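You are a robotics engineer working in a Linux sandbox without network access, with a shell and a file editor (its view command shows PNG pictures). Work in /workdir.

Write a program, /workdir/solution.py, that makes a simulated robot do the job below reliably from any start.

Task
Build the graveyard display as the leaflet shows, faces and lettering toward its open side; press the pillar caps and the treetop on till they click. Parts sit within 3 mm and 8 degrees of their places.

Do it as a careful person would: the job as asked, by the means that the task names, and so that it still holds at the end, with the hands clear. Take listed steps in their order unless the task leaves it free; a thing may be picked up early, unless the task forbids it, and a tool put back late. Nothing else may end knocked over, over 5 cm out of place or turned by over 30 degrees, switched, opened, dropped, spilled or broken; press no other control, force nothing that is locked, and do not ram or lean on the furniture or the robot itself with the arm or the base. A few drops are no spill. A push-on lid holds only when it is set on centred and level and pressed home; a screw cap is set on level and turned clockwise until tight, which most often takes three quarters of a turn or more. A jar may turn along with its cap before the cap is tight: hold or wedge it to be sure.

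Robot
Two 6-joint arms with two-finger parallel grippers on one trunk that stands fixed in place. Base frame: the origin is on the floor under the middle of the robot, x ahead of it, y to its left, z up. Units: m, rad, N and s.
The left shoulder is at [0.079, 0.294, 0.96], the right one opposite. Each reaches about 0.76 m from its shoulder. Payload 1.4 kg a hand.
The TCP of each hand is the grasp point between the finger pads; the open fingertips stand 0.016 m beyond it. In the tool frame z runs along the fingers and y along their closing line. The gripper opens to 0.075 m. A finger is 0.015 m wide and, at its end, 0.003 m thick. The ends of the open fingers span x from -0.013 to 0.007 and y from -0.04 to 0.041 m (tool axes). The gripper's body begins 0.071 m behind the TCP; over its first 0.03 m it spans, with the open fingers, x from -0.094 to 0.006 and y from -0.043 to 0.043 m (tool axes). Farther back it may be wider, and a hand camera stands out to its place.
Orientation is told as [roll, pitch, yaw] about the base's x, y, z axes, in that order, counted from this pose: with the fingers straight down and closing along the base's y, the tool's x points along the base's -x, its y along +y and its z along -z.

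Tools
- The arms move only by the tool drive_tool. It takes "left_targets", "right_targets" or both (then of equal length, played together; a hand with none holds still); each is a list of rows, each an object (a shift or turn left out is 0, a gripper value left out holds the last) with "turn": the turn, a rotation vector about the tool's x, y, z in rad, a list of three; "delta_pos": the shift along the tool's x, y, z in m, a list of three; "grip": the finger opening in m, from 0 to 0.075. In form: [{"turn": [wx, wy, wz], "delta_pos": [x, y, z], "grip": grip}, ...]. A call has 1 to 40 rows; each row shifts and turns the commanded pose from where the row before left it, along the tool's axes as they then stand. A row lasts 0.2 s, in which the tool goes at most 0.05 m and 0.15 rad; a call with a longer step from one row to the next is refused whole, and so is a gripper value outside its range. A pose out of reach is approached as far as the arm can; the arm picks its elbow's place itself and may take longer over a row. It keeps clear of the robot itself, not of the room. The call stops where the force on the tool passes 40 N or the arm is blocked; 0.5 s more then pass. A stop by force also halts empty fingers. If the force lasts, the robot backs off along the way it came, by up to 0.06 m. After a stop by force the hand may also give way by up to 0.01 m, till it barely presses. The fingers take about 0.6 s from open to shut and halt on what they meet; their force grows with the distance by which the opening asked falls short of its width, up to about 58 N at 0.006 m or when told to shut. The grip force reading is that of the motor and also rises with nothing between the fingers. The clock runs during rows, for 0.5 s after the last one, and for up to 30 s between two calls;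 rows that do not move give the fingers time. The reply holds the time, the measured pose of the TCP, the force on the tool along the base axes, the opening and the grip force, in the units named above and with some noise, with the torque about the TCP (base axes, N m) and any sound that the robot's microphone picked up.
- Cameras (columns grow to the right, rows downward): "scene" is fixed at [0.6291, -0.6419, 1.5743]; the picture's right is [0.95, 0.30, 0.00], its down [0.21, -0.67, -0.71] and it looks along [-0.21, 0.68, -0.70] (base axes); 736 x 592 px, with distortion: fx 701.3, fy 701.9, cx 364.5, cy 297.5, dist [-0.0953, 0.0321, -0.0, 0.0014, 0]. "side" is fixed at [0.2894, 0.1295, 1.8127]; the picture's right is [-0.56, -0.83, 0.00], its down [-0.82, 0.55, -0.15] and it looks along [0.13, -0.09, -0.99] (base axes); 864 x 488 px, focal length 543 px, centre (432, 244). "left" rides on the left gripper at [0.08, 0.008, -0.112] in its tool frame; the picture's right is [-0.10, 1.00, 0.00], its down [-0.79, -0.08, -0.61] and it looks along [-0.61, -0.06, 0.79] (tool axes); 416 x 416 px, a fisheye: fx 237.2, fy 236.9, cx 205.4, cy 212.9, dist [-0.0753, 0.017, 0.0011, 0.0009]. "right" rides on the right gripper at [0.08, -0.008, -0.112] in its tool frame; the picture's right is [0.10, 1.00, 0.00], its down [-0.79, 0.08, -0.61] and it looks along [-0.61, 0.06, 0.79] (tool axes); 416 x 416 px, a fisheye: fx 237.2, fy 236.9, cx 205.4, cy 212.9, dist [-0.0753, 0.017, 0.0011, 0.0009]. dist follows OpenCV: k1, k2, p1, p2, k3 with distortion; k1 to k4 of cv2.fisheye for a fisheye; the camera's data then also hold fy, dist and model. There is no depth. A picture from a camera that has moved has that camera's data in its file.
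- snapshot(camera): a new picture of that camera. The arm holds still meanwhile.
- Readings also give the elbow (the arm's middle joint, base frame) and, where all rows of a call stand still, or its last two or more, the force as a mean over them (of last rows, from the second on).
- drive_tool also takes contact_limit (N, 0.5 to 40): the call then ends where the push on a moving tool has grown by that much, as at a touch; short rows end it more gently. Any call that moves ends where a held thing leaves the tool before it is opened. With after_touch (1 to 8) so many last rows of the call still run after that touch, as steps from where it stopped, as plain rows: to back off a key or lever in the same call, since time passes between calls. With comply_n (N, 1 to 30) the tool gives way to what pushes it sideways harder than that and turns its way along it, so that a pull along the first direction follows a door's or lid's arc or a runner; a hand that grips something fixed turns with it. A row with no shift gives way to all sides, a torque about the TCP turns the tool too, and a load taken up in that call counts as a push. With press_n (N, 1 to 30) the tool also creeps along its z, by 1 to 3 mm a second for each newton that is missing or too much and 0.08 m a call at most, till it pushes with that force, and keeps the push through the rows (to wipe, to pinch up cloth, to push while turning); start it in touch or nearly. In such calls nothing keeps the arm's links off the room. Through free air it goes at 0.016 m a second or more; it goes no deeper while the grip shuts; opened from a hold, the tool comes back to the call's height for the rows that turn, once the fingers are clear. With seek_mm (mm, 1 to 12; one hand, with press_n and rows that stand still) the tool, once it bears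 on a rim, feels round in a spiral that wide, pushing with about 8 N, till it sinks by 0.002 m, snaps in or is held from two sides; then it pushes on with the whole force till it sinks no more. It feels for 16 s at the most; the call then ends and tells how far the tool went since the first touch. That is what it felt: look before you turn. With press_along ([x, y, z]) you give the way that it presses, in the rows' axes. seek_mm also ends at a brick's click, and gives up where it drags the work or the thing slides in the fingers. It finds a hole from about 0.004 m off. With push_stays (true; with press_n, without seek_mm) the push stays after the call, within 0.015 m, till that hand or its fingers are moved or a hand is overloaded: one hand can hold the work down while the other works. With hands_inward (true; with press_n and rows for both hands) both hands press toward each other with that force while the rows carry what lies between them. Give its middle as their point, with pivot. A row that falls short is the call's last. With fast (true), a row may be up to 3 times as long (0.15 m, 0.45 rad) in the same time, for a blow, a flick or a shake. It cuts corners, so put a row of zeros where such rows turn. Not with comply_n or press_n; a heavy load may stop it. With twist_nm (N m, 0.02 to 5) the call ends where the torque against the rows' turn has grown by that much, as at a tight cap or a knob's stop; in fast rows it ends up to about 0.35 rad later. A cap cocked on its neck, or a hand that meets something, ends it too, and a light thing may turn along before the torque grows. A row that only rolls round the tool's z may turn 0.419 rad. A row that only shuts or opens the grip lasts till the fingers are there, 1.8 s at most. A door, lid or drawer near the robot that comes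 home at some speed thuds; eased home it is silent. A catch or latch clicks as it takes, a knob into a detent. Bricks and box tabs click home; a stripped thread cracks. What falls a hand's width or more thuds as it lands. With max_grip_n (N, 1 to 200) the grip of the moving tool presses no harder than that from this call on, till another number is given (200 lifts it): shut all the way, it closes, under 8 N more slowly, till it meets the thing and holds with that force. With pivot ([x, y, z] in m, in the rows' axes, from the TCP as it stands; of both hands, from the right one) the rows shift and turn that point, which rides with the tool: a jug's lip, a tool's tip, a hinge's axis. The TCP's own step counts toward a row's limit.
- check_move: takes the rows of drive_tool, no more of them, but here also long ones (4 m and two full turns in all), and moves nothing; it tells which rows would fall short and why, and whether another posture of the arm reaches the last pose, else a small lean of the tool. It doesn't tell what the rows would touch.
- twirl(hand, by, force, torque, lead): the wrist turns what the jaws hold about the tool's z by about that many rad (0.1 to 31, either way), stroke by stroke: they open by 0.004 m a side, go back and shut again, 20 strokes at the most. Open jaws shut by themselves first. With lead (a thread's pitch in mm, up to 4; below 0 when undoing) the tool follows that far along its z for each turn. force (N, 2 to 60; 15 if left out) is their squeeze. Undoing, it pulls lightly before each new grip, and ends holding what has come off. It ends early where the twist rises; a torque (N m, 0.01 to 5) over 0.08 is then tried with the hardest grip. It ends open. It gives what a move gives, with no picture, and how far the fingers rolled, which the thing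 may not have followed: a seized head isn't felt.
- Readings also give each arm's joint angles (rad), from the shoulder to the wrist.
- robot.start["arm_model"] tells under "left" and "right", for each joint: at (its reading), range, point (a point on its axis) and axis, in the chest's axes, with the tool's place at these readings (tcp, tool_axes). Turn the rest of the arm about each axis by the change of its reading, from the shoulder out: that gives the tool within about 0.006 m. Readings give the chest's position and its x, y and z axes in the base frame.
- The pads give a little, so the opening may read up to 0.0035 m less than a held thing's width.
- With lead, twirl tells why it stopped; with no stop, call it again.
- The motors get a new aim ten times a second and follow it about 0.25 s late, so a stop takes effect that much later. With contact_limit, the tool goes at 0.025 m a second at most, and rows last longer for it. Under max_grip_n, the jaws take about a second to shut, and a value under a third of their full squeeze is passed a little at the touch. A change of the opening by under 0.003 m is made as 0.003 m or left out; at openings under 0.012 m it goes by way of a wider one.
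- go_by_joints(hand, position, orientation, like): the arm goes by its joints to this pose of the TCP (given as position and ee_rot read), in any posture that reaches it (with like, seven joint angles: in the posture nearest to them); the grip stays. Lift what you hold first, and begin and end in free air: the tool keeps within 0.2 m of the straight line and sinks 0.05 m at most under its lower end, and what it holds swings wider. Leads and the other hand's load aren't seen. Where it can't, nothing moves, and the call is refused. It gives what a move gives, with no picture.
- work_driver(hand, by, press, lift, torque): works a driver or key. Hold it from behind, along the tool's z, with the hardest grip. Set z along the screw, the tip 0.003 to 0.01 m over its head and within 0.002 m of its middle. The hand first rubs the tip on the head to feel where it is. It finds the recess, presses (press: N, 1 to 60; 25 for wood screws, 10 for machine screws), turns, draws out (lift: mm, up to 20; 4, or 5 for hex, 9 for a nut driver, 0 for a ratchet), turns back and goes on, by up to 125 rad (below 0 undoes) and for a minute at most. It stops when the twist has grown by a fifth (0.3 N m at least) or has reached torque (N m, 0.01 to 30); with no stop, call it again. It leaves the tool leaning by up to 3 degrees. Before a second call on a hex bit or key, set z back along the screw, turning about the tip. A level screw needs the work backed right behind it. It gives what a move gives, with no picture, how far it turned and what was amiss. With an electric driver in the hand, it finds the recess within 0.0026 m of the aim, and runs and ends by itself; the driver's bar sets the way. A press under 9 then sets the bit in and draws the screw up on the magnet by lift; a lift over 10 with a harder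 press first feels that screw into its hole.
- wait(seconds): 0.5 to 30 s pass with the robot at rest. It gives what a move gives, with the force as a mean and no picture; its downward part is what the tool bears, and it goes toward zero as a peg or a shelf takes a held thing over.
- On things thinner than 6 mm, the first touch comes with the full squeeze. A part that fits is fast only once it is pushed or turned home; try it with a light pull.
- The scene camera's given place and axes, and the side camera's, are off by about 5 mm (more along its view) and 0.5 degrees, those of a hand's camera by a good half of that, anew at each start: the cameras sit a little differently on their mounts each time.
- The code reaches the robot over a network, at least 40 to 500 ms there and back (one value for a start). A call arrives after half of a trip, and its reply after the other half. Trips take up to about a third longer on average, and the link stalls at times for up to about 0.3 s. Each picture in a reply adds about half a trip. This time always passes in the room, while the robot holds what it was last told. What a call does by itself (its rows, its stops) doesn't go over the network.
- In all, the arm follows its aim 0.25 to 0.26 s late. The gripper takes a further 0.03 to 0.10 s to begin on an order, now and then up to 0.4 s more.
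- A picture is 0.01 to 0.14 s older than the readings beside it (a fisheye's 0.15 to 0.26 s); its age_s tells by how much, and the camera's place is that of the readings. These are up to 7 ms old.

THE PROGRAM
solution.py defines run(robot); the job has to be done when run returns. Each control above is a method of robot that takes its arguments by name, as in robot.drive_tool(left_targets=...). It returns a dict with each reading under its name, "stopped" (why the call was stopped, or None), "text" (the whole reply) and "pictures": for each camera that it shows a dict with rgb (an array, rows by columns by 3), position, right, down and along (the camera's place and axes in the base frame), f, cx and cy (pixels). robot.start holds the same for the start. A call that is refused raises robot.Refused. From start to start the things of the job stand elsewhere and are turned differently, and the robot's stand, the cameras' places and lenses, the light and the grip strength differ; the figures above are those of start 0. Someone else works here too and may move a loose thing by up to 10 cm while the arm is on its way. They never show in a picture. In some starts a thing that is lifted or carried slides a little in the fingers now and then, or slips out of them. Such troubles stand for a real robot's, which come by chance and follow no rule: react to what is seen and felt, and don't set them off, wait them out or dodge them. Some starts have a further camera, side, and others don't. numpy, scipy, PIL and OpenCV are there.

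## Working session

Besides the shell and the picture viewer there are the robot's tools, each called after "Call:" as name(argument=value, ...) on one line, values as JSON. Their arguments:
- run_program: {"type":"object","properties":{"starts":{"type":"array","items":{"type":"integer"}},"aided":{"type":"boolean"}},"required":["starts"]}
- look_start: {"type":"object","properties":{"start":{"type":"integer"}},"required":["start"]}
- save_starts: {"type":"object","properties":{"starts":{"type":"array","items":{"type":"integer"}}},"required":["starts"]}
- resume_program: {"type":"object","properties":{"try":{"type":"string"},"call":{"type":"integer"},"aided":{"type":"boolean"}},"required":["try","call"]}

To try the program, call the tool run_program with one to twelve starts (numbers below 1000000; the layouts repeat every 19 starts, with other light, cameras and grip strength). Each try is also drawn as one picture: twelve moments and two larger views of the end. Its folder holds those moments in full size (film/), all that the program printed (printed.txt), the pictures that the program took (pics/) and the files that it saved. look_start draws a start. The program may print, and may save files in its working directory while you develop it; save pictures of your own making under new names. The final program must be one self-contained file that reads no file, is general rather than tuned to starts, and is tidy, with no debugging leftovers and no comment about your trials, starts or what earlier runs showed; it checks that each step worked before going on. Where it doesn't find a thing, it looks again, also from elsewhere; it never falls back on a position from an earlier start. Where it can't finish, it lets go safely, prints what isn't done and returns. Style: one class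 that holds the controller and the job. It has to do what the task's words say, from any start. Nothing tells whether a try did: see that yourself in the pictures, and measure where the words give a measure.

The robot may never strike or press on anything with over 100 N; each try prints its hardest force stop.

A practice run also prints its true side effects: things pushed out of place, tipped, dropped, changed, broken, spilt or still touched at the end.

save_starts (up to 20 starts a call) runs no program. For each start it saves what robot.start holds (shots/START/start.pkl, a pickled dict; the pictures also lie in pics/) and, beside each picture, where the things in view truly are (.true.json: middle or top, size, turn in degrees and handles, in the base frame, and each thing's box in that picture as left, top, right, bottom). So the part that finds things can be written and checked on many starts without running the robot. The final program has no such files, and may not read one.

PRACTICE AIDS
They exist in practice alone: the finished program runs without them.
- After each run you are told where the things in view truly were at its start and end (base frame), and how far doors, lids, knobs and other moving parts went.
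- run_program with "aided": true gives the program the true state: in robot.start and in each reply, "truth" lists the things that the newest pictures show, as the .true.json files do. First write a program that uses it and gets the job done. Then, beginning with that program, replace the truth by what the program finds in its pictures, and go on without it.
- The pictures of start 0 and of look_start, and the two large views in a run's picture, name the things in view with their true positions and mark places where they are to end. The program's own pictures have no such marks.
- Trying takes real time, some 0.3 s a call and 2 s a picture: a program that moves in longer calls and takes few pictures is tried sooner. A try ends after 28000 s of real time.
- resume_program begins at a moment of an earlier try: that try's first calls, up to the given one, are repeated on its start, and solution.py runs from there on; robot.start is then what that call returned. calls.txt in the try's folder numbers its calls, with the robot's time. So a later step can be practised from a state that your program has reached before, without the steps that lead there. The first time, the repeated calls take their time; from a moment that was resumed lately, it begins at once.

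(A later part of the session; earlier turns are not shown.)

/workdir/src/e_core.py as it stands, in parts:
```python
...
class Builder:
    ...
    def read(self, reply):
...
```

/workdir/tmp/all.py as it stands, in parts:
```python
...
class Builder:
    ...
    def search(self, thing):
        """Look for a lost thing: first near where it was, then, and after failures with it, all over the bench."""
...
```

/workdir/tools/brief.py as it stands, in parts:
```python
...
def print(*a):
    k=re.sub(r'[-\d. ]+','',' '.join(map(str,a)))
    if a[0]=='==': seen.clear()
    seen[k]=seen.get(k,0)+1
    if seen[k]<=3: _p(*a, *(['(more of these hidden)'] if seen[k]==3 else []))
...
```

Call:
run_program(starts=[408,409,410,411,412,413,414,415,416,417,418,419])

```text
start 408: the program ran to its end; ended at 1805 s after 691 calls; force stops 0; side effects: none; picture: runs/100_start408/film.png
truly, at the start (base frame, m): display plinth middle [0.615, 0.004, 0.753], turned -85.0 degrees; stone pillar middle [0.442, 0.208, 0.772], turned 154.0 degrees; stone pillar middle [0.534, 0.183, 0.772], turned 24.0 degrees; stone pillar middle [0.804, 0.235, 0.772], turned 28.0 degrees; stone pillar middle [0.491, 0.225, 0.772], turned -103.0 degrees; fence panel middle [0.685, 0.205, 0.766], turned -90.0 degrees; fence panel middle [0.647, 0.205, 0.766], turned -90.0 degrees; fence panel middle [0.609, 0.205, 0.766], turned -90.0 degrees; headstone middle [0.492, 0.065, 0.767], turned -175.0 degrees; stone cross middle [0.65, -0.191, 0.773], turned -90.0 degrees; tree trunk middle [0.65, -0.245, 0.78], turned -90.0 degrees; moss mound middle [0.531, -0.196, 0.753], turned -41.0 degrees; orange model pumpkin middle [0.438, -0.261, 0.755], turned -95.0 degrees;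 yellow model pumpkin middle [0.439, -0.032, 0.752], turned -13.0 degrees; model ghost middle [0.493, -0.012, 0.76], turned 170.0 degrees; tiny doll middle [0.569, -0.251, 0.762], turned -30.0 degrees
truly, at the end (base frame, m): display plinth middle [0.485, 0.021, 0.753], turned -83.0 degrees; stone pillar middle [0.544, 0.097, 0.776], turned -173.0 degrees; stone pillar middle [0.409, 0.079, 0.776], turned 8.0 degrees; stone pillar middle [0.835, 0.26, 0.749], turned 32.0 degrees; stone pillar middle [0.561, -0.038, 0.776], turned -83.0 degrees; fence panel middle [0.682, 0.205, 0.766], turned -90.0 degrees; fence panel middle [0.647, 0.205, 0.766], turned -90.0 degrees; fence panel middle [0.609, 0.205, 0.766], turned -90.0 degrees; headstone middle [0.523, 0.022, 0.771], turned -82.0 degrees; stone cross middle [0.528, -0.016, 0.773], turned -83.0 degrees; tree trunk middle [0.516, 0.061, 0.779], turned -53.0 degrees; moss mound middle [0.489, 0.017, 0.757], turned 98.0 degrees; orange model pumpkin middle [0.484, -0.021, 0.771], turned -48.0 degrees; yellow model pumpkin middle [0.439, 0.051, 0.768], turned 3.0 degrees; model ghost middle [0.478, 0.059, 0.776], turned -81.0 degrees; tiny doll middle [0.438, 0.009, 0.778], turned -82.0 degrees
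Setback: the fingers did not get the pillar.
Setback: no way to move the pillar.
Setback: the pillar is out of reach.
Setback: the pillar is out of reach.
Setback: the pillar is out of reach.
Setback: the pillar is out of reach.
Setback: the pillar is out of reach.
Setback: the pillar is out of reach.
Setback: the pillar is out of reach.
Setback: the pillar is out of reach.
Setback: the pillar is out of reach.
Setback: the pillar is out of reach.
Setback: the pillar is out of reach.
Setback: the pillar is out of reach.
Setback: the pillar is out of reach.
Setback: the pillar is out of reach.
Setback: the pillar is out of reach.
Setback: the pillar is out of reach.
Setback: the pillar is out of reach.
Setback: the pillar is out of reach.
Setback: the pillar is out of reach.
Setback: the pillar is out of reach.
Setback: the pillar is out of reach.
Setback: the pillar is out of reach.
Setback: the pillar is out of reach.
Setback: the pillar is out of reach.
Setback: the pillar is out of reach.
Setback: the pillar is out of reach.
Setback: the pillar is out of reach.
Setback: the pillar is out of reach.
Setback: the pillar is out of reach.
Not done: front right pillar, back fence, left fence, right fence, back left cap, back right cap, front left cap, front right cap, treetop.

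start 409: the program ran to its end; ended at 1609 s after 693 calls; force stops 0; side effects: none; picture: runs/100_start409/film.png
truly, at the start (base frame, m): display plinth middle [0.645, 0.046, 0.753], turned -95.0 degrees; stone pillar middle [0.464, 0.19, 0.772], turned 2.0 degrees; stone pillar middle [0.523, 0.325, 0.772], turned 10.0 degrees; stone pillar middle [0.55, 0.267, 0.772], turned 120.0 degrees; stone pillar middle [0.525, 0.167, 0.772], turned -103.0 degrees; fence panel middle [0.685, 0.255, 0.766], turned -90.0 degrees; fence panel middle [0.647, 0.255, 0.766], turned -90.0 degrees; fence panel middle [0.609, 0.255, 0.766], turned -90.0 degrees; headstone middle [0.413, 0.189, 0.767], turned -87.0 degrees; stone cross middle [0.65, -0.141, 0.773], turned -90.0 degrees; tree trunk middle [0.65, -0.195, 0.78], turned -90.0 degrees; moss mound middle [0.472, 0.119, 0.753], turned 68.0 degrees; orange model pumpkin middle [0.528, -0.189, 0.755], turned -29.0 degrees; yellow model pumpkin middle [0.529, -0.086, 0.752], turned -163.0 degrees; model ghost middle [0.528, -0.136, 0.76], turned 107.0 degrees; tiny doll middle [0.71, -0.094, 0.762], turned -59.0 degrees
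truly, at the end (base frame, m): display plinth middle [0.488, 0.049, 0.753], turned -92.0 degrees; stone pillar middle [0.558, 0.114, 0.776], turned -2.0 degrees; stone pillar middle [0.553, -0.022, 0.776], turned -2.0 degrees; stone pillar middle [0.418, -0.017, 0.776], turned 88.0 degrees; stone pillar middle [0.422, 0.119, 0.776], turned 88.0 degrees; fence panel middle [0.491, 0.116, 0.778], turned -2.0 degrees; fence panel middle [0.486, -0.019, 0.778], turned -2.0 degrees; fence panel middle [0.556, 0.046, 0.778], turned -92.0 degrees; headstone middle [0.526, 0.043, 0.771], turned -92.0 degrees; stone cross middle [0.525, 0.006, 0.773], turned -92.0 degrees; tree trunk middle [0.526, 0.084, 0.779], turned -61.0 degrees; moss mound middle [0.492, 0.045, 0.757], turned 88.0 degrees; orange model pumpkin middle [0.48, 0.008, 0.771], turned 175.0 degrees; yellow model pumpkin middle [0.447, 0.087, 0.768], turned -127.0 degrees; model ghost middle [0.488, 0.087, 0.776], turned -91.0 degrees; tiny doll middle [0.44, 0.045, 0.778], turned -95.0 degrees
Setback: the fingers do not get to the trunk.
Setback: the arm did not get through.
The graveyard display is built.

start 410: the program ran to its end; ended at 1522 s after 662 calls; force stops 0; side effects: none; picture: runs/100_start410/film.png
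truly, at the start (base frame, m): display plinth middle [0.545, 0.077, 0.753], turned -97.0 degrees; stone pillar middle [0.444, 0.347, 0.772], turned 5.0 degrees; stone pillar middle [0.454, 0.225, 0.772], turned 66.0 degrees; stone pillar middle [0.375, 0.27, 0.772], turned 3.0 degrees; stone pillar middle [0.676, 0.336, 0.772], turned 88.0 degrees; fence panel middle [0.635, 0.255, 0.766], turned -90.0 degrees; fence panel middle [0.597, 0.255, 0.766], turned -90.0 degrees; fence panel middle [0.559, 0.255, 0.766], turned -90.0 degrees; headstone middle [0.483, -0.145, 0.767], turned -160.0 degrees; stone cross middle [0.6, -0.141, 0.773], turned -90.0 degrees; tree trunk middle [0.6, -0.195, 0.78], turned -90.0 degrees; moss mound middle [0.664, -0.06, 0.753], turned 73.0 degrees; orange model pumpkin middle [0.398, 0.046, 0.755], turned 96.0 degrees; yellow model pumpkin middle [0.385, 0.112, 0.752], turned 1.0 degrees; model ghost middle [0.411, -0.134, 0.76], turned 99.0 degrees; tiny doll middle [0.668, -0.181, 0.762], turned 165.0 degrees
truly, at the end (base frame, m): display plinth middle [0.45, 0.043, 0.753], turned -94.0 degrees; stone pillar middle [0.523, 0.106, 0.776], turned -4.0 degrees; stone pillar middle [0.513, -0.029, 0.776], turned 86.0 degrees; stone pillar middle [0.387, 0.116, 0.776], turned -4.0 degrees; stone pillar middle [0.377, -0.02, 0.776], turned -4.0 degrees; fence panel middle [0.444, -0.025, 0.778], turned -4.0 degrees; fence panel middle [0.455, 0.111, 0.778], turned -4.0 degrees; fence panel middle [0.518, 0.039, 0.778], turned -94.0 degrees; headstone middle [0.488, 0.036, 0.771], turned -94.0 degrees; stone cross middle [0.485, -0.001, 0.773], turned -93.0 degrees; tree trunk middle [0.488, 0.077, 0.779], turned -61.0 degrees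; moss mound middle [0.454, 0.039, 0.757], turned 86.0 degrees; orange model pumpkin middle [0.441, 0.003, 0.771], turned -92.0 degrees; yellow model pumpkin middle [0.411, 0.082, 0.768], turned -2.0 degrees; model ghost middle [0.45, 0.081, 0.776], turned -93.0 degrees; tiny doll middle [0.402, 0.04, 0.778], turned -90.0 degrees
The graveyard display is built.

start 411: the program ran to its end; ended at 1529 s after 617 calls; force stops 1, the hardest at 40 N; side effects: none; picture: runs/100_start411/film.png
truly, at the start (base frame, m): display plinth middle [0.452, 0.124, 0.753], turned -89.0 degrees; stone pillar middle [0.404, 0.416, 0.772], turned 75.0 degrees; stone pillar middle [0.309, 0.263, 0.772], turned -4.0 degrees; stone pillar middle [0.606, 0.354, 0.772], turned -170.0 degrees; stone pillar middle [0.35, 0.243, 0.772], turned 163.0 degrees; fence panel middle [0.535, 0.305, 0.766], turned -90.0 degrees; fence panel middle [0.497, 0.305, 0.766], turned -90.0 degrees; fence panel middle [0.459, 0.305, 0.766], turned -90.0 degrees; headstone middle [0.521, -0.247, 0.767], turned 119.0 degrees; stone cross middle [0.5, -0.091, 0.773], turned -90.0 degrees; tree trunk middle [0.5, -0.145, 0.78], turned -90.0 degrees; moss mound middle [0.573, 0.123, 0.753], turned -12.0 degrees; orange model pumpkin middle [0.377, -0.045, 0.755], turned 12.0 degrees; yellow model pumpkin middle [0.571, 0.043, 0.752], turned -152.0 degrees; model ghost middle [0.304, -0.001, 0.76], turned -12.0 degrees; tiny doll middle [0.314, 0.182, 0.762], turned -76.0 degrees
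truly, at the end (base frame, m): display plinth middle [0.452, 0.123, 0.753], turned -89.0 degrees; stone pillar middle [0.522, 0.057, 0.776], turned 91.0 degrees; stone pillar middle [0.383, 0.19, 0.776], turned 1.0 degrees; stone pillar middle [0.385, 0.054, 0.776], turned 91.0 degrees; stone pillar middle [0.519, 0.193, 0.776], turned -179.0 degrees; fence panel middle [0.454, 0.055, 0.778], turned -179.0 degrees; fence panel middle [0.45, 0.191, 0.778], turned -179.0 degrees; fence panel middle [0.521, 0.125, 0.778], turned 91.0 degrees; headstone middle [0.491, 0.12, 0.771], turned -88.0 degrees; stone cross middle [0.491, 0.082, 0.773], turned -88.0 degrees; tree trunk middle [0.488, 0.16, 0.779], turned -57.0 degrees; moss mound middle [0.456, 0.119, 0.757], turned -89.0 degrees; orange model pumpkin middle [0.446, 0.082, 0.771], turned -152.0 degrees; yellow model pumpkin middle [0.41, 0.158, 0.768], turned -120.0 degrees; model ghost middle [0.449, 0.162, 0.776], turned -88.0 degrees; tiny doll middle [0.403, 0.117, 0.778], turned -90.0 degrees
The graveyard display is built.

start 412: the program ran to its end; ended at 1522 s after 706 calls; force stops 0; side effects: none; picture: runs/100_start412/film.png
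truly, at the start (base frame, m): display plinth middle [0.376, 0.064, 0.753], turned -86.0 degrees; stone pillar middle [0.293, 0.188, 0.772], turned -106.0 degrees; stone pillar middle [0.313, 0.292, 0.772], turned 161.0 degrees; stone pillar middle [0.544, 0.345, 0.772], turned -51.0 degrees; stone pillar middle [0.59, 0.304, 0.772], turned 29.0 degrees; fence panel middle [0.485, 0.255, 0.766], turned -90.0 degrees; fence panel middle [0.447, 0.255, 0.766], turned -90.0 degrees; fence panel middle [0.409, 0.255, 0.766], turned -90.0 degrees; headstone middle [0.375, -0.125, 0.767], turned 29.0 degrees; stone cross middle [0.45, -0.141, 0.773], turned -90.0 degrees; tree trunk middle [0.45, -0.195, 0.78], turned -90.0 degrees; moss mound middle [0.235, 0.027, 0.753], turned -140.0 degrees; orange model pumpkin middle [0.294, -0.089, 0.755], turned -107.0 degrees; yellow model pumpkin middle [0.509, -0.147, 0.752], turned 106.0 degrees; model ghost middle [0.363, -0.236, 0.76], turned -176.0 degrees; tiny doll middle [0.354, -0.168, 0.762], turned -3.0 degrees
truly, at the end (base frame, m): display plinth middle [0.375, 0.064, 0.753], turned -86.0 degrees; stone pillar middle [0.448, 0.0, 0.776], turned 4.0 degrees; stone pillar middle [0.438, 0.136, 0.776], turned 94.0 degrees; stone pillar middle [0.303, 0.127, 0.776], turned -176.0 degrees; stone pillar middle [0.312, -0.009, 0.776], turned 4.0 degrees; fence panel middle [0.379, -0.004, 0.778], turned 4.0 degrees; fence panel middle [0.371, 0.131, 0.778], turned 4.0 degrees; fence panel middle [0.443, 0.068, 0.778], turned -86.0 degrees; headstone middle [0.414, 0.062, 0.771], turned -86.0 degrees; stone cross middle [0.416, 0.024, 0.773], turned -86.0 degrees; tree trunk middle [0.409, 0.102, 0.779], turned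 -63.0 degrees; moss mound middle [0.379, 0.061, 0.757], turned -86.0 degrees; orange model pumpkin middle [0.372, 0.022, 0.771], turned 108.0 degrees; yellow model pumpkin middle [0.331, 0.096, 0.768], turned 70.0 degrees; model ghost middle [0.371, 0.102, 0.776], turned -86.0 degrees; tiny doll middle [0.327, 0.054, 0.778], turned -86.0 degrees
Setback: the yellow pumpkin has slipped out of the fingers.
The graveyard display is built.

start 413: the program ran to its end; ended at 1474 s after 736 calls; force stops 0; side effects: none; picture: runs/100_start413/film.png
truly, at the start (base frame, m): display plinth middle [0.628, 0.05, 0.753], turned -85.0 degrees; stone pillar middle [0.47, 0.09, 0.772], turned -4.0 degrees; stone pillar middle [0.518, 0.202, 0.772], turned 145.0 degrees; stone pillar middle [0.473, 0.355, 0.772], turned -124.0 degrees; stone pillar middle [0.475, -0.022, 0.772], turned -178.0 degrees; fence panel middle [0.685, 0.255, 0.766], turned -90.0 degrees; fence panel middle [0.647, 0.255, 0.766], turned -90.0 degrees; fence panel middle [0.609, 0.255, 0.766], turned -90.0 degrees; headstone middle [0.491, -0.072, 0.767], turned -62.0 degrees; stone cross middle [0.65, -0.141, 0.773], turned -90.0 degrees; tree trunk middle [0.65, -0.195, 0.78], turned -90.0 degrees; moss mound middle [0.44, -0.18, 0.753], turned -103.0 degrees; orange model pumpkin middle [0.589, -0.103, 0.755], turned 155.0 degrees; yellow model pumpkin middle [0.431, -0.014, 0.752], turned -44.0 degrees; model ghost middle [0.506, 0.252, 0.76], turned 99.0 degrees; tiny doll middle [0.445, -0.126, 0.762], turned -110.0 degrees
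truly, at the end (base frame, m): display plinth middle [0.483, 0.086, 0.753], turned -86.0 degrees; stone pillar middle [0.546, 0.159, 0.776], turned 4.0 degrees; stone pillar middle [0.41, 0.148, 0.776], turned 94.0 degrees; stone pillar middle [0.556, 0.023, 0.776], turned -86.0 degrees; stone pillar middle [0.421, 0.013, 0.776], turned -176.0 degrees; fence panel middle [0.477, 0.153, 0.778], turned 4.0 degrees; fence panel middle [0.489, 0.018, 0.778], turned 5.0 degrees; fence panel middle [0.551, 0.091, 0.778], turned -86.0 degrees; headstone middle [0.522, 0.085, 0.771], turned -86.0 degrees; stone cross middle [0.524, 0.047, 0.773], turned -86.0 degrees; tree trunk middle [0.516, 0.124, 0.779], turned -63.0 degrees; moss mound middle [0.487, 0.083, 0.757], turned -86.0 degrees; orange model pumpkin middle [0.48, 0.045, 0.771], turned -151.0 degrees; yellow model pumpkin middle [0.439, 0.119, 0.768], turned 150.0 degrees; model ghost middle [0.478, 0.123, 0.776], turned -88.0 degrees; tiny doll middle [0.435, 0.076, 0.778], turned -84.0 degrees
The graveyard display is built.

start 414: the program ran to its end; ended at 1429 s after 674 calls; force stops 0; side effects: none; picture: runs/100_start414/film.png
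truly, at the start (base frame, m): display plinth middle [0.605, -0.022, 0.753], turned 82.0 degrees; stone pillar middle [0.531, 0.159, 0.772], turned 28.0 degrees; stone pillar middle [0.485, 0.028, 0.772], turned -173.0 degrees; stone pillar middle [0.484, 0.118, 0.772], turned -16.0 degrees; stone pillar middle [0.458, 0.188, 0.772], turned -152.0 degrees; fence panel middle [0.685, 0.155, 0.766], turned -90.0 degrees; fence panel middle [0.647, 0.155, 0.766], turned -90.0 degrees; fence panel middle [0.609, 0.155, 0.766], turned -90.0 degrees; headstone middle [0.443, -0.177, 0.767], turned 121.0 degrees; stone cross middle [0.65, -0.241, 0.773], turned -90.0 degrees; tree trunk middle [0.65, -0.295, 0.78], turned -90.0 degrees; moss mound middle [0.554, -0.244, 0.753], turned 33.0 degrees; orange model pumpkin middle [0.461, -0.039, 0.755], turned -43.0 degrees; yellow model pumpkin middle [0.694, -0.209, 0.752], turned 82.0 degrees; model ghost middle [0.448, -0.104, 0.76], turned -173.0 degrees; tiny doll middle [0.46, -0.274, 0.762], turned -44.0 degrees
truly, at the end (base frame, m): display plinth middle [0.494, -0.001, 0.753], turned 82.0 degrees; stone pillar middle [0.571, 0.057, 0.776], turned -8.0 degrees; stone pillar middle [0.552, -0.077, 0.776], turned 173.0 degrees; stone pillar middle [0.436, 0.076, 0.776], turned -8.0 degrees; stone pillar middle [0.417, -0.059, 0.776], turned 172.0 degrees; fence panel middle [0.504, 0.066, 0.778], turned -8.0 degrees; fence panel middle [0.484, -0.068, 0.778], turned -8.0 degrees; fence panel middle [0.427, 0.008, 0.778], turned -98.0 degrees; headstone middle [0.457, 0.008, 0.771], turned 82.0 degrees; stone cross middle [0.462, 0.047, 0.773], turned -98.0 degrees; tree trunk middle [0.454, -0.032, 0.779],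 turned -44.0 degrees; moss mound middle [0.49, 0.004, 0.757], turned 82.0 degrees; orange model pumpkin middle [0.506, 0.039, 0.771], turned -48.0 degrees; yellow model pumpkin middle [0.531, -0.042, 0.768], turned 83.0 degrees; model ghost middle [0.491, -0.039, 0.776], turned 89.0 degrees; tiny doll middle [0.544, -0.002, 0.778], turned 84.0 degrees
Setback: the orange pumpkin is not where it was.
Setback: the pillar has slipped out of the fingers.
The graveyard display is built.

start 415: the program ran to its end; ended at 1537 s after 665 calls; force stops 0; side effects: none; picture: runs/100_start415/film.png
truly, at the start (base frame, m): display plinth middle [0.546, 0.081, 0.753], turned -92.0 degrees; stone pillar middle [0.662, 0.352, 0.772], turned 143.0 degrees; stone pillar middle [0.357, 0.262, 0.772], turned -5.0 degrees; stone pillar middle [0.418, 0.228, 0.772], turned 111.0 degrees; stone pillar middle [0.448, 0.307, 0.772], turned 26.0 degrees; fence panel middle [0.585, 0.255, 0.766], turned -90.0 degrees; fence panel middle [0.547, 0.255, 0.766], turned -90.0 degrees; fence panel middle [0.509, 0.255, 0.766], turned -90.0 degrees; headstone middle [0.481, -0.067, 0.767], turned 153.0 degrees; stone cross middle [0.55, -0.141, 0.773], turned -90.0 degrees; tree trunk middle [0.55, -0.195, 0.78], turned -90.0 degrees; moss mound middle [0.363, 0.001, 0.753], turned 126.0 degrees; orange model pumpkin middle [0.439, -0.196, 0.755], turned -5.0 degrees; yellow model pumpkin middle [0.613, -0.16, 0.752], turned 120.0 degrees; model ghost middle [0.471, -0.113, 0.76], turned -153.0 degrees; tiny doll middle [0.368, -0.14, 0.762], turned -112.0 degrees
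truly, at the end (base frame, m): display plinth middle [0.409, 0.087, 0.753], turned -90.0 degrees; stone pillar middle [0.341, 0.019, 0.776], turned 89.0 degrees; stone pillar middle [0.478, 0.154, 0.776], turned 0.0 degrees; stone pillar middle [0.477, 0.018, 0.776], turned 90.0 degrees; stone pillar middle [0.342, 0.155, 0.776], turned 0.0 degrees; fence panel middle [0.408, 0.019, 0.778], turned 0.0 degrees; fence panel middle [0.411, 0.154, 0.778], turned 0.0 degrees; fence panel middle [0.478, 0.087, 0.778], turned -90.0 degrees; headstone middle [0.448, 0.083, 0.771], turned -90.0 degrees; stone cross middle [0.447, 0.045, 0.773], turned -91.0 degrees; tree trunk middle [0.446, 0.122, 0.779], turned -45.0 degrees; moss mound middle [0.414, 0.082, 0.757], turned 90.0 degrees; orange model pumpkin middle [0.403, 0.045, 0.771], turned -148.0 degrees; yellow model pumpkin middle [0.367, 0.123, 0.768], turned -140.0 degrees; model ghost middle [0.408, 0.125, 0.776], turned -89.0 degrees; tiny doll middle [0.361, 0.081, 0.778], turned -89.0 degrees
Setback: the yellow pumpkin is not where it was.
The graveyard display is built.

start 416: the program ran to its end; ended at 1388 s after 662 calls; force stops 0; side effects: none; picture: runs/100_start416/film.png
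truly, at the start (base frame, m): display plinth middle [0.567, 0.113, 0.753], turned -90.0 degrees; stone pillar middle [0.413, 0.227, 0.772], turned -149.0 degrees; stone pillar middle [0.507, 0.285, 0.772], turned -49.0 degrees; stone pillar middle [0.499, -0.02, 0.772], turned 74.0 degrees; stone pillar middle [0.503, 0.348, 0.772], turned -59.0 degrees; fence panel middle [0.635, 0.305, 0.766], turned -90.0 degrees; fence panel middle [0.597, 0.305, 0.766], turned -90.0 degrees; fence panel middle [0.559, 0.305, 0.766], turned -90.0 degrees; headstone middle [0.485, 0.231, 0.767], turned -91.0 degrees; stone cross middle [0.6, -0.091, 0.773], turned -90.0 degrees; tree trunk middle [0.6, -0.145, 0.78], turned -90.0 degrees; moss mound middle [0.447, 0.149, 0.753], turned -76.0 degrees; orange model pumpkin middle [0.386, -0.088, 0.755], turned 97.0 degrees; yellow model pumpkin middle [0.378, -0.159, 0.752], turned -115.0 degrees; model ghost middle [0.64, -0.183, 0.76], turned -165.0 degrees; tiny doll middle [0.645, -0.011, 0.762], turned -144.0 degrees
truly, at the end (base frame, m): display plinth middle [0.461, 0.118, 0.753], turned -90.0 degrees; stone pillar middle [0.529, 0.186, 0.776], turned -180.0 degrees; stone pillar middle [0.393, 0.186, 0.776], turned -90.0 degrees; stone pillar middle [0.393, 0.049, 0.776], turned 90.0 degrees; stone pillar middle [0.529, 0.05, 0.776], turned -90.0 degrees; fence panel middle [0.461, 0.05, 0.778], turned 0.0 degrees; fence panel middle [0.461, 0.186, 0.778], turned 0.0 degrees; fence panel middle [0.529, 0.118, 0.778], turned 90.0 degrees; headstone middle [0.499, 0.114, 0.771], turned -90.0 degrees; stone cross middle [0.499, 0.076, 0.773], turned -89.0 degrees; tree trunk middle [0.497, 0.154, 0.779], turned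 -11.0 degrees; moss mound middle [0.464, 0.113, 0.757], turned -90.0 degrees; orange model pumpkin middle [0.455, 0.076, 0.771], turned 127.0 degrees; yellow model pumpkin middle [0.419, 0.154, 0.768], turned -50.0 degrees; model ghost middle [0.459, 0.156, 0.776], turned -89.0 degrees; tiny doll middle [0.413, 0.112, 0.778], turned -88.0 degrees
Setback: there is no room for the hand.
Setback: there is no room for the hand.
The graveyard display is built.

start 417: the program ran to its end; ended at 1535 s after 656 calls; force stops 0; side effects: none; picture: runs/100_start417/film.png
truly, at the start (base frame, m): display plinth middle [0.532, 0.053, 0.753], turned -88.0 degrees; stone pillar middle [0.433, 0.291, 0.772], turned -168.0 degrees; stone pillar middle [0.696, 0.331, 0.772], turned -170.0 degrees; stone pillar middle [0.329, 0.241, 0.772], turned 118.0 degrees; stone pillar middle [0.42, 0.243, 0.772], turned 129.0 degrees; fence panel middle [0.585, 0.255, 0.766], turned -90.0 degrees; fence panel middle [0.547, 0.255, 0.766], turned -90.0 degrees; fence panel middle [0.509, 0.255, 0.766], turned -90.0 degrees; headstone middle [0.39, -0.119, 0.767], turned 172.0 degrees; stone cross middle [0.55, -0.141, 0.773], turned -90.0 degrees; tree trunk middle [0.55, -0.195, 0.78], turned -90.0 degrees; moss mound middle [0.377, -0.012, 0.753], turned -31.0 degrees; orange model pumpkin middle [0.436, -0.174, 0.755], turned 153.0 degrees; yellow model pumpkin middle [0.334, -0.124, 0.752], turned 95.0 degrees; model ghost middle [0.449, 0.19, 0.76], turned -137.0 degrees; tiny doll middle [0.594, -0.071, 0.762], turned -107.0 degrees
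truly, at the end (base frame, m): display plinth middle [0.439, 0.047, 0.753], turned -87.0 degrees; stone pillar middle [0.368, 0.112, 0.776], turned -177.0 degrees; stone pillar middle [0.374, -0.024, 0.776], turned 93.0 degrees; stone pillar middle [0.504, 0.118, 0.776], turned -177.0 degrees; stone pillar middle [0.51, -0.019, 0.776], turned 92.0 degrees; fence panel middle [0.442, -0.022, 0.778], turned 2.0 degrees; fence panel middle [0.436, 0.114, 0.778], turned 3.0 degrees; fence panel middle [0.507, 0.049, 0.778], turned -88.0 degrees; headstone middle [0.477, 0.044, 0.771], turned -86.0 degrees; stone cross middle [0.479, 0.007, 0.773], turned -87.0 degrees; tree trunk middle [0.474, 0.084, 0.779], turned -64.0 degrees; moss mound middle [0.443, 0.043, 0.757], turned -88.0 degrees; orange model pumpkin middle [0.435, 0.005, 0.771], turned -32.0 degrees; yellow model pumpkin middle [0.396, 0.081, 0.768], turned -56.0 degrees; model ghost middle [0.436, 0.084, 0.776], turned -88.0 degrees; tiny doll middle [0.391, 0.039, 0.778], turned -89.0 degrees
Setback: the fingers did not get the mound.
The graveyard display is built.

start 418: the program ran to its end; ended at 1288 s after 621 calls; force stops 0; side effects: none; picture: runs/100_start418/film.png
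truly, at the start (base frame, m): display plinth middle [0.567, 0.063, 0.753], turned -90.0 degrees; stone pillar middle [0.355, 0.227, 0.772], turned 8.0 degrees; stone pillar middle [0.445, 0.305, 0.772], turned 159.0 degrees; stone pillar middle [0.509, 0.186, 0.772], turned 110.0 degrees; stone pillar middle [0.401, 0.273, 0.772], turned 6.0 degrees; fence panel middle [0.635, 0.255, 0.766], turned -90.0 degrees; fence panel middle [0.597, 0.255, 0.766], turned -90.0 degrees; fence panel middle [0.559, 0.255, 0.766], turned -90.0 degrees; headstone middle [0.524, -0.148, 0.767], turned -7.0 degrees; stone cross middle [0.6, -0.141, 0.773], turned -90.0 degrees; tree trunk middle [0.6, -0.195, 0.78], turned -90.0 degrees; moss mound middle [0.517, -0.09, 0.753], turned -38.0 degrees; orange model pumpkin middle [0.456, -0.201, 0.755], turned -29.0 degrees; yellow model pumpkin middle [0.404, 0.213, 0.752], turned -120.0 degrees; model ghost middle [0.388, -0.084, 0.76], turned -57.0 degrees; tiny doll middle [0.715, -0.146, 0.762], turned -45.0 degrees
truly, at the end (base frame, m): display plinth middle [0.451, 0.031, 0.753], turned -88.0 degrees; stone pillar middle [0.381, 0.097, 0.776], turned 2.0 degrees; stone pillar middle [0.522, -0.034, 0.776], turned -178.0 degrees; stone pillar middle [0.386, -0.039, 0.776], turned 2.0 degrees; stone pillar middle [0.517, 0.102, 0.776], turned 2.0 degrees; fence panel middle [0.453, -0.037, 0.778], turned 2.0 degrees; fence panel middle [0.449, 0.099, 0.778], turned 2.0 degrees; fence panel middle [0.519, 0.034, 0.778], turned -88.0 degrees; headstone middle [0.489, 0.029, 0.771], turned -88.0 degrees; stone cross middle [0.491, -0.009, 0.773], turned -88.0 degrees; tree trunk middle [0.486, 0.068, 0.779], turned -65.0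 degrees; moss mound middle [0.455, 0.027, 0.757], turned 92.0 degrees; orange model pumpkin middle [0.446, -0.01, 0.771], turned 14.0 degrees; yellow model pumpkin middle [0.407, 0.066, 0.768], turned -174.0 degrees; model ghost middle [0.448, 0.069, 0.776], turned -88.0 degrees; tiny doll middle [0.403, 0.024, 0.778], turned -89.0 degrees
The graveyard display is built.

start 419: the program ran to its end; ended at 1351 s after 584 calls; force stops 0; side effects: none; picture: runs/100_start419/film.png
truly, at the start (base frame, m): display plinth middle [0.456, 0.021, 0.753], turned -91.0 degrees; stone pillar middle [0.563, 0.245, 0.772], turned 86.0 degrees; stone pillar middle [0.279, 0.262, 0.772], turned -115.0 degrees; stone pillar middle [0.284, 0.193, 0.772], turned 37.0 degrees; stone pillar middle [0.339, 0.22, 0.772], turned 169.0 degrees; fence panel middle [0.535, 0.205, 0.766], turned -90.0 degrees; fence panel middle [0.497, 0.205, 0.766], turned -90.0 degrees; fence panel middle [0.459, 0.205, 0.766], turned -90.0 degrees; headstone middle [0.567, -0.131, 0.767], turned 146.0 degrees; stone cross middle [0.5, -0.191, 0.773], turned -90.0 degrees; tree trunk middle [0.5, -0.245, 0.78], turned -90.0 degrees; moss mound middle [0.275, -0.075, 0.753], turned -167.0 degrees; orange model pumpkin middle [0.354, -0.195, 0.755], turned -104.0 degrees; yellow model pumpkin middle [0.636, -0.271, 0.752], turned 127.0 degrees; model ghost middle [0.391, -0.1, 0.76], turned 51.0 degrees; tiny doll middle [0.3, -0.212, 0.762], turned 9.0 degrees
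truly, at the end (base frame, m): display plinth middle [0.456, 0.021, 0.753], turned -91.0 degrees; stone pillar middle [0.386, -0.046, 0.776], turned 89.0 degrees; stone pillar middle [0.389, 0.09, 0.776], turned 89.0 degrees; stone pillar middle [0.522, -0.049, 0.776], turned -91.0 degrees; stone pillar middle [0.525, 0.088, 0.776], turned -91.0 degrees; fence panel middle [0.454, -0.048, 0.778], turned -1.0 degrees; fence panel middle [0.457, 0.089, 0.778], turned -1.0 degrees; fence panel middle [0.523, 0.019, 0.778], turned -91.0 degrees; headstone middle [0.493, 0.016, 0.771], turned -91.0 degrees; stone cross middle [0.493, -0.022, 0.773], turned -91.0 degrees; tree trunk middle [0.493, 0.056, 0.779], turned -54.0 degrees; moss mound middle [0.46, 0.016, 0.757], turned -91.0 degrees; orange model pumpkin middle [0.449, -0.019, 0.771], turned -61.0 degrees; yellow model pumpkin middle [0.415, 0.058, 0.768], turned 168.0 degrees; model ghost middle [0.454, 0.059, 0.776], turned -92.0 degrees; tiny doll middle [0.406, 0.016, 0.778], turned -91.0 degrees
The graveyard display is built.
```

```bash
cd /workdir && python tools/ends.py 100 2; ls runs/100_start408; wc -l runs/100_start408/calls.txt; cat tools/lines.sh; cat tools/pic.py | head -40
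```

```text
calls.txt
film
film.png
pics
printed.txt
solution.py
691 runs/100_start408/calls.txt
#!/bin/bash
# lines.sh RUN from to
awk -v a=$2 -v b=$3 'NF>1 && $1+0>=a && $1+0<=b' /workdir/runs/$1/printed.txt | sed 's/  */ /g' | cut -c1-${4:-130}
import sys,glob,cv2,numpy as np
sys.path.insert(0,'/workdir/tools'); from tile import tile
# pic.py RUN call... : the pictures taken at these calls (snapshot calls), cropped
d='/workdir/runs/'+sys.argv[1]; snaps=[int(l.split()[0]) for l in open(d+'/calls.txt') if 'snapshot' in l]
fs=[f for f in sorted(glob.glob(d+'/pics/*.png'),key=lambda f:int(f.split('/')[-1].split('_')[0]) if f.split('/')[-1][0].isdigit() else 0) if '/000_' not in f and '_end' not in f]
full='full' in sys.argv; snaps=snaps[-len(fs):]; ims=[]; names=[]
for n in [int(x) for x in sys.argv[2:] if x!='full']:
    k=int(np.argmin(np.abs(np.array(snaps)-n))); im=cv2.imread(fs[k])[::-1,::-1]
    im=im if full else cv2.resize(im[120:340,100:320],None,fx=1.5,fy=1.5,interpolation=cv2.INTER_CUBIC)
    ims.append((255*(im/255.)**.7).astype('uint8')); names.append(str(snaps[k]))
print(len(fs),len(snaps)); cv2.imwrite('/workdir/tmp/a.png',tile(ims,4 if not full else 3,names))
```

View /workdir/tmp/a.png

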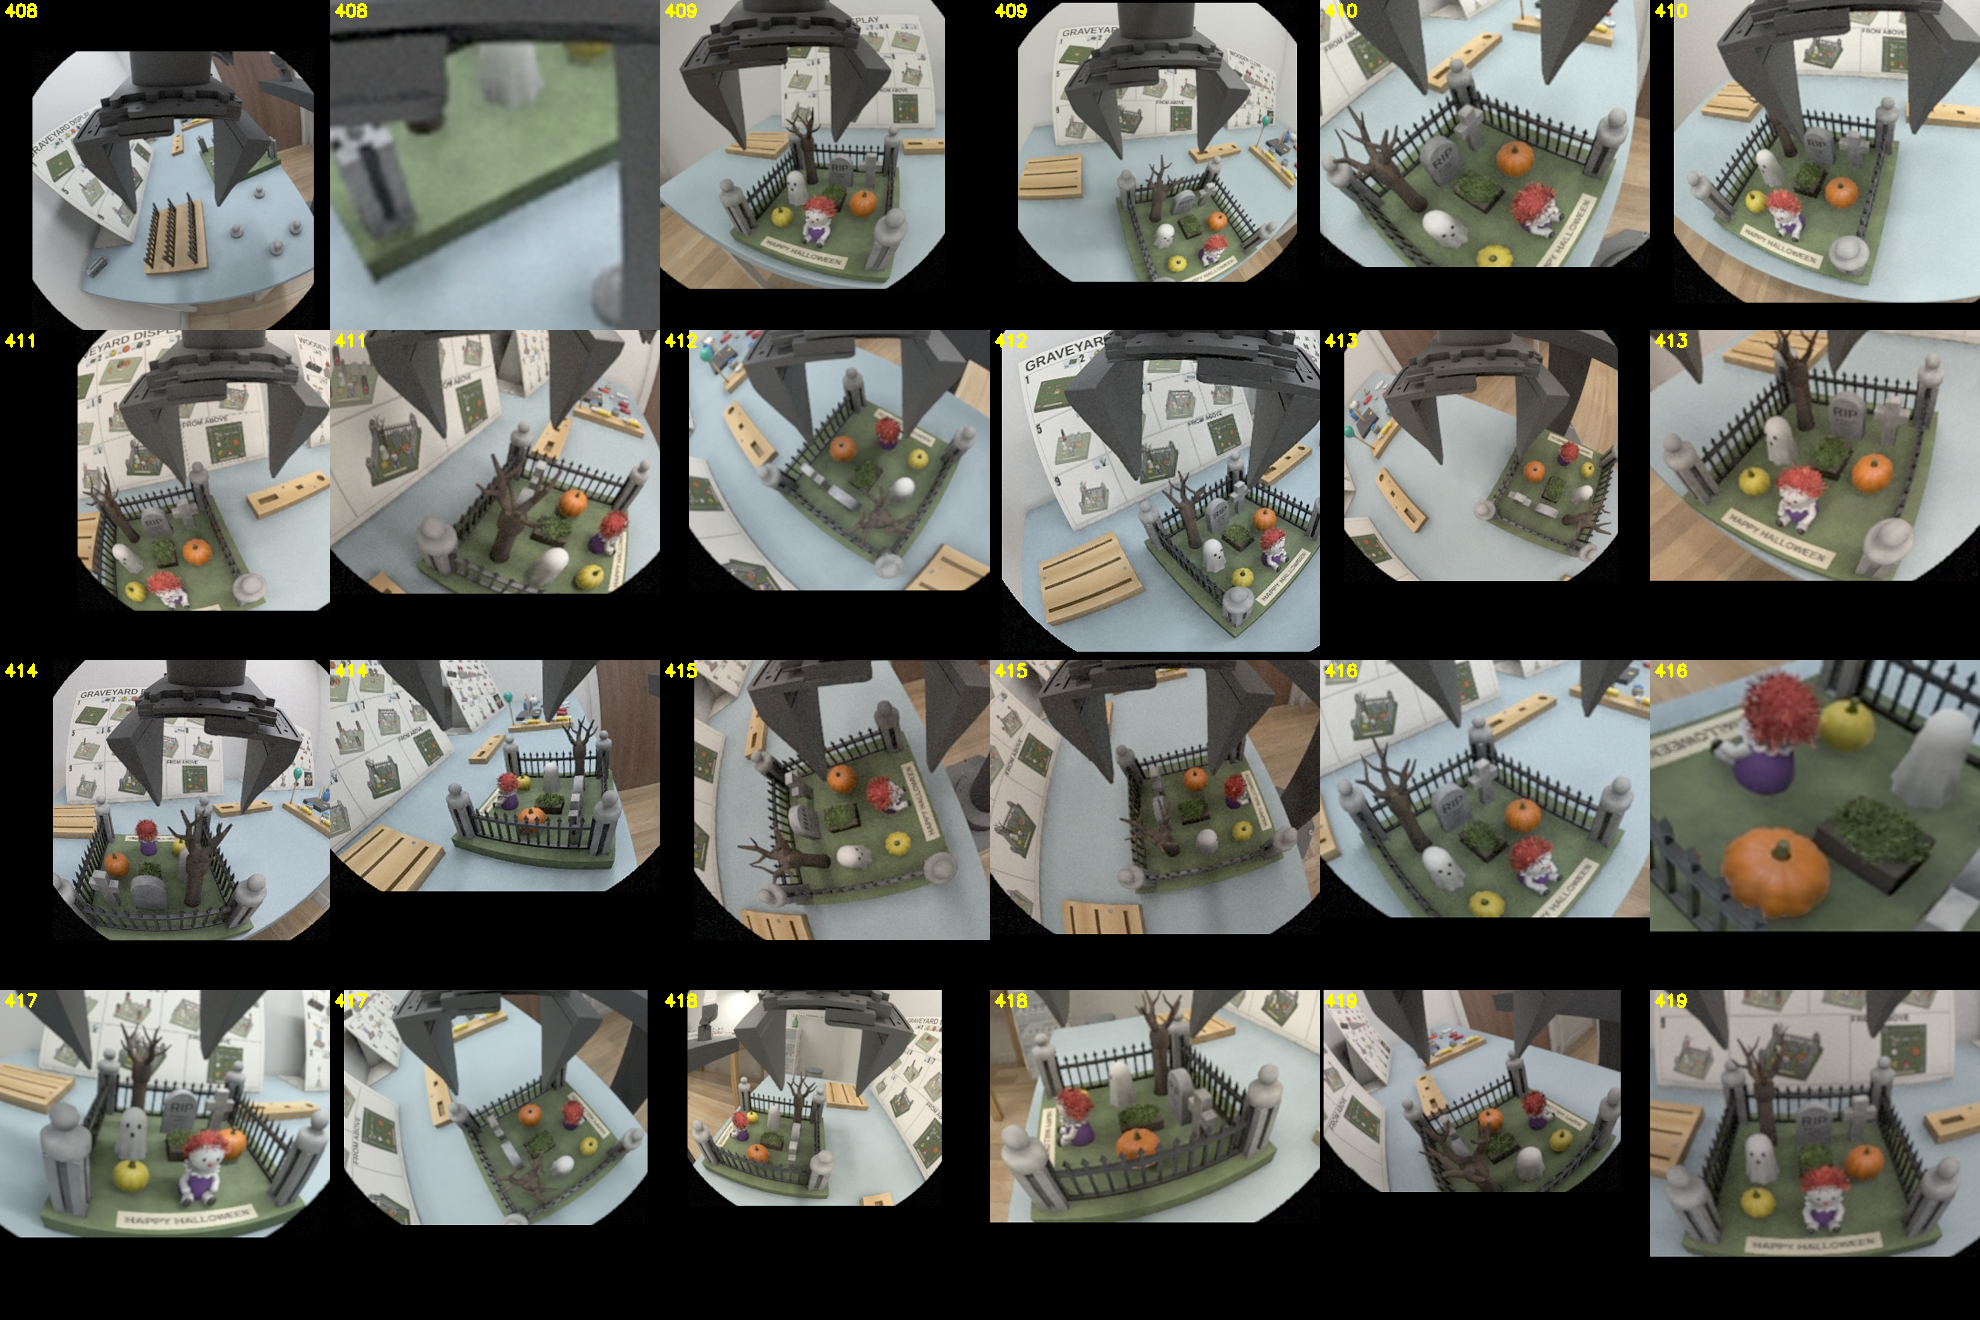

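View /workdir/runs/100_start408/film.png

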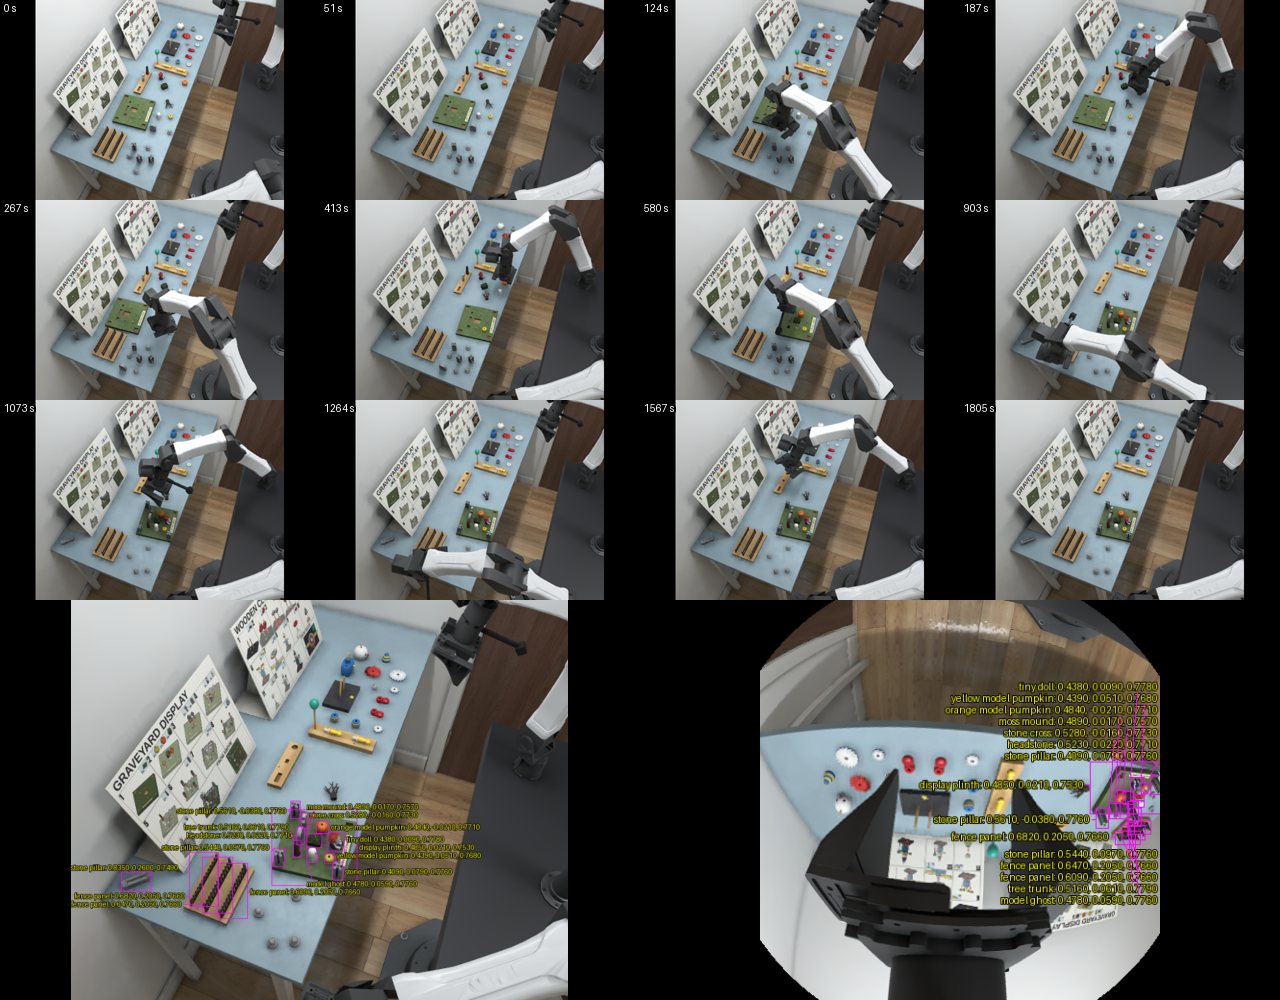

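```bash
cd /workdir && python - <<'E'
import re
L=open('runs/100_start408/calls.txt').read().splitlines()
for l in L[:3]: print(l[:200])
for l in L:
    p=l.split()
    m=re.search(r'([\d.]+) s',l)
    n=int(p[0])
    if 330<=n<=420: print(l[:110])
E
grep -n "def " src/g_plan.py src/h_handle.py src/i_job.py | cut -c1-140
```

```text
1 1.6 s drive_tool
2 3.1 s drive_tool
3 9.9 s drive_tool
330 721.8 s drive_tool
331 721.9 s snapshot
332 728.8 s drive_tool
333 734.6 s drive_tool
334 734.6 s snapshot
335 739.4 s drive_tool
336 739.5 s snapshot
337 746.7 s drive_tool
338 752.7 s drive_tool
339 752.8 s snapshot
340 759.9 s drive_tool
341 764.7 s drive_tool
342 764.8 s snapshot
343 766.1 s drive_tool
344 768.5 s drive_tool
345 769.5 s drive_tool
346 771.6 s drive_tool
347 771.7 s snapshot
348 776.8 s drive_tool
349 776.9 s snapshot
350 778.4 s drive_tool
351 781.1 s drive_tool
352 781.2 s snapshot
353 782.7 s drive_tool
354 785.1 s drive_tool
355 786.6 s drive_tool
356 788.4 s drive_tool
357 788.5 s snapshot
358 789.6 s drive_tool
359 791.5 s drive_tool
360 791.6 s snapshot
361 797.5 s drive_tool
362 797.6 s snapshot
363 799.0 s drive_tool
364 801.4 s drive_tool
365 802.4 s drive_tool
366 803.5 s drive_tool
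367 805.9 s drive_tool
368 806.9 s drive_tool
369 809.0 s drive_tool
370 809.1 s snapshot
371 817.7 s drive_tool
372 817.8 s snapshot
373 819.3 s drive_tool
374 822.0 s drive_tool
375 822.1 s snapshot
376 823.7 s drive_tool
377 826.0 s drive_tool
378 827.0 s drive_tool
379 828.2 s drive_tool
380 830.5 s drive_tool
381 832.1 s drive_tool
382 833.9 s drive_tool
383 834.0 s snapshot
384 835.1 s drive_tool
385 837.0 s drive_tool
386 837.1 s snapshot
387 841.8 s drive_tool
388 841.9 s snapshot
389 843.4 s drive_tool
390 845.8 s drive_tool
391 846.8 s drive_tool
392 848.9 s drive_tool
393 849.0 s snapshot
394 852.4 s drive_tool
395 852.5 s snapshot
396 853.9 s drive_tool
397 856.7 s drive_tool
398 856.7 s snapshot
399 858.2 s drive_tool
400 860.5 s drive_tool
401 862.1 s drive_tool
402 863.9 s drive_tool
403 864.0 s snapshot
404 865.0 s drive_tool
405 867.0 s drive_tool
406 867.1 s snapshot
407 874.2 s drive_tool
408 874.2 s snapshot
409 875.6 s drive_tool
410 878.0 s drive_tool
411 880.9 s drive_tool
412 881.9 s drive_tool
413 883.9 s drive_tool
414 885.0 s drive_tool
415 886.6 s drive_tool
416 889.6 s drive_tool
417 889.7 s snapshot
418 896.4 s drive_tool
419 896.5 s snapshot
420 903.0 s drive_tool
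src/g_plan.py:3:    def obstacles(self, without=()):
src/g_plan.py:14:    def other(self, arm):
src/g_plan.py:17:    def arm_obstacle(self, arm, posture, gap, margin):
src/g_plan.py:23:    def posture(arm):
src/g_plan.py:27:    def arm_balls(arm, postures, gap, fine, load=None):
src/g_plan.py:35:    def room_for(self, arm, postures, gap, obstacles, fine=True, load=None, horizon=0.012):
src/g_plan.py:44:    def strain(arm, tools):
src/g_plan.py:53:    def exposure(self, arm, postures):
src/g_plan.py:60:    def stance(self, thing):
src/g_plan.py:65:    def grasps_for(self, thing):
src/g_plan.py:69:    def odd_grasps(self, thing):
src/g_plan.py:98:    def make_station(self, grasps, place, care=1.0, extra=0.0, source=False, seat=None):
src/g_plan.py:121:    def source_station(self, thing, grasps):
src/g_plan.py:133:    def check_station(self, station, grasps, index, beyond, obstacles):
src/g_plan.py:149:    def free_spots(self, thing, obstacles):
src/g_plan.py:164:    def fence_stopovers(self, thing, grasps, obstacles):
src/g_plan.py:178:    def stopovers(self, thing, grasps, obstacles):
src/g_plan.py:187:            def station(rotation, extra):
src/g_plan.py:198:    def plan(self, things, goals=None, seat=None, ignored=()):
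src/g_plan.py:217:    def may_spring(self, move):
src/g_plan.py:223:    def make_room(self, things, goals, seat):
src/g_plan.py:238:    def any_way_down(self, thing):
src/g_plan.py:256:    def raking(self, thing):
src/g_plan.py:286:    def cheapest(self, grasps, source, stops, ends, obstacles):
src/g_plan.py:315:    def waypoints(self, arm, ends):
src/g_plan.py:329:    def route(self, arm, goal, gap, strictness):
src/g_plan.py:336:        def room_at(postures, late):
src/g_plan.py:344:        def lack(postures):
src/h_handle.py:3:    def travel(self, arm, tool, gap=None, rest=0):
src/h_handle.py:27:    def mend_elbow(self, arm):
src/h_handle.py:39:    def park(self, arm):
src/h_handle.py:44:    def retreat(self, arm):
src/h_handle.py:54:    def check_room(self, arm, tools, gap, without):
src/h_handle.py:62:    def widest(self, thing, move):
src/h_handle.py:72:    def approach(self, arm, tool):
src/h_handle.py:87:    def reach(self, thing, move):
src/h_handle.py:110:    def shake(self, thing):
src/h_handle.py:115:    def pinch(self, thing, move):
src/h_handle.py:133:    def pinch_softly(self, arm, opening):
src/h_handle.py:143:    def take(self, thing, move):
src/h_handle.py:167:    def draw_out(self, arm, start, slant, width):
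src/h_handle.py:184:    def release(self, arm, gap):
src/h_handle.py:193:    def track_held(self, view):
src/h_handle.py:211:    def find_swing(self, view):
src/h_handle.py:226:    def put_down(self, thing, move):
src/h_handle.py:245:    def seat_pose(self, seat):
src/h_handle.py:255:    def need_plinth(self, view):
src/h_handle.py:263:    def sight_seat(self, arm, seat, first):
src/h_handle.py:278:    def likely_gap(self, thing, seat, misses):
src/h_handle.py:293:    def insert(self, thing, seat, move):
src/h_handle.py:298:        def tool(height, aside=np.zeros(3)):
src/h_handle.py:301:        def offset():
src/h_handle.py:304:        def lower(height, rows, rest=1):
src/h_handle.py:307:        def floor():
src/h_handle.py:312:        def sink():
src/h_handle.py:366:    def click(self, arm, tip, over, hardest=34):
src/h_handle.py:385:    def check_push(self, arm):
src/h_handle.py:391:    def ease(self, arm):
src/h_handle.py:398:    def place(self, thing, seat, move):
src/h_handle.py:415:    def sits(self, thing, seat):
src/h_handle.py:425:    def carry(self, things, goals=None, seat=None):
src/h_handle.py:453:    def rake(self, thing):
src/h_handle.py:470:    def press_treetop(self, seat):
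src/i_job.py:3:    def hardship(self, places):
src/i_job.py:19:    def better_place(self):
src/i_job.py:52:    def drag(self, shift):
src/i_job.py:87:    def done(self, seat):
src/i_job.py:93:    def locked(self, seat):
src/i_job.py:98:    def take_stock(self):
src/i_job.py:107:    def second_opinion(self, view, thing):
src/i_job.py:122:    def audit(self):
src/i_job.py:155:    def fill(self, seat, strays):
src/i_job.py:171:    def step(self):
src/i_job.py:219:    def blame(self, thing):
src/i_job.py:226:    def build(self):
src/i_job.py:248:    def let_go(self, arm):
src/i_job.py:255:    def finish(self):
```

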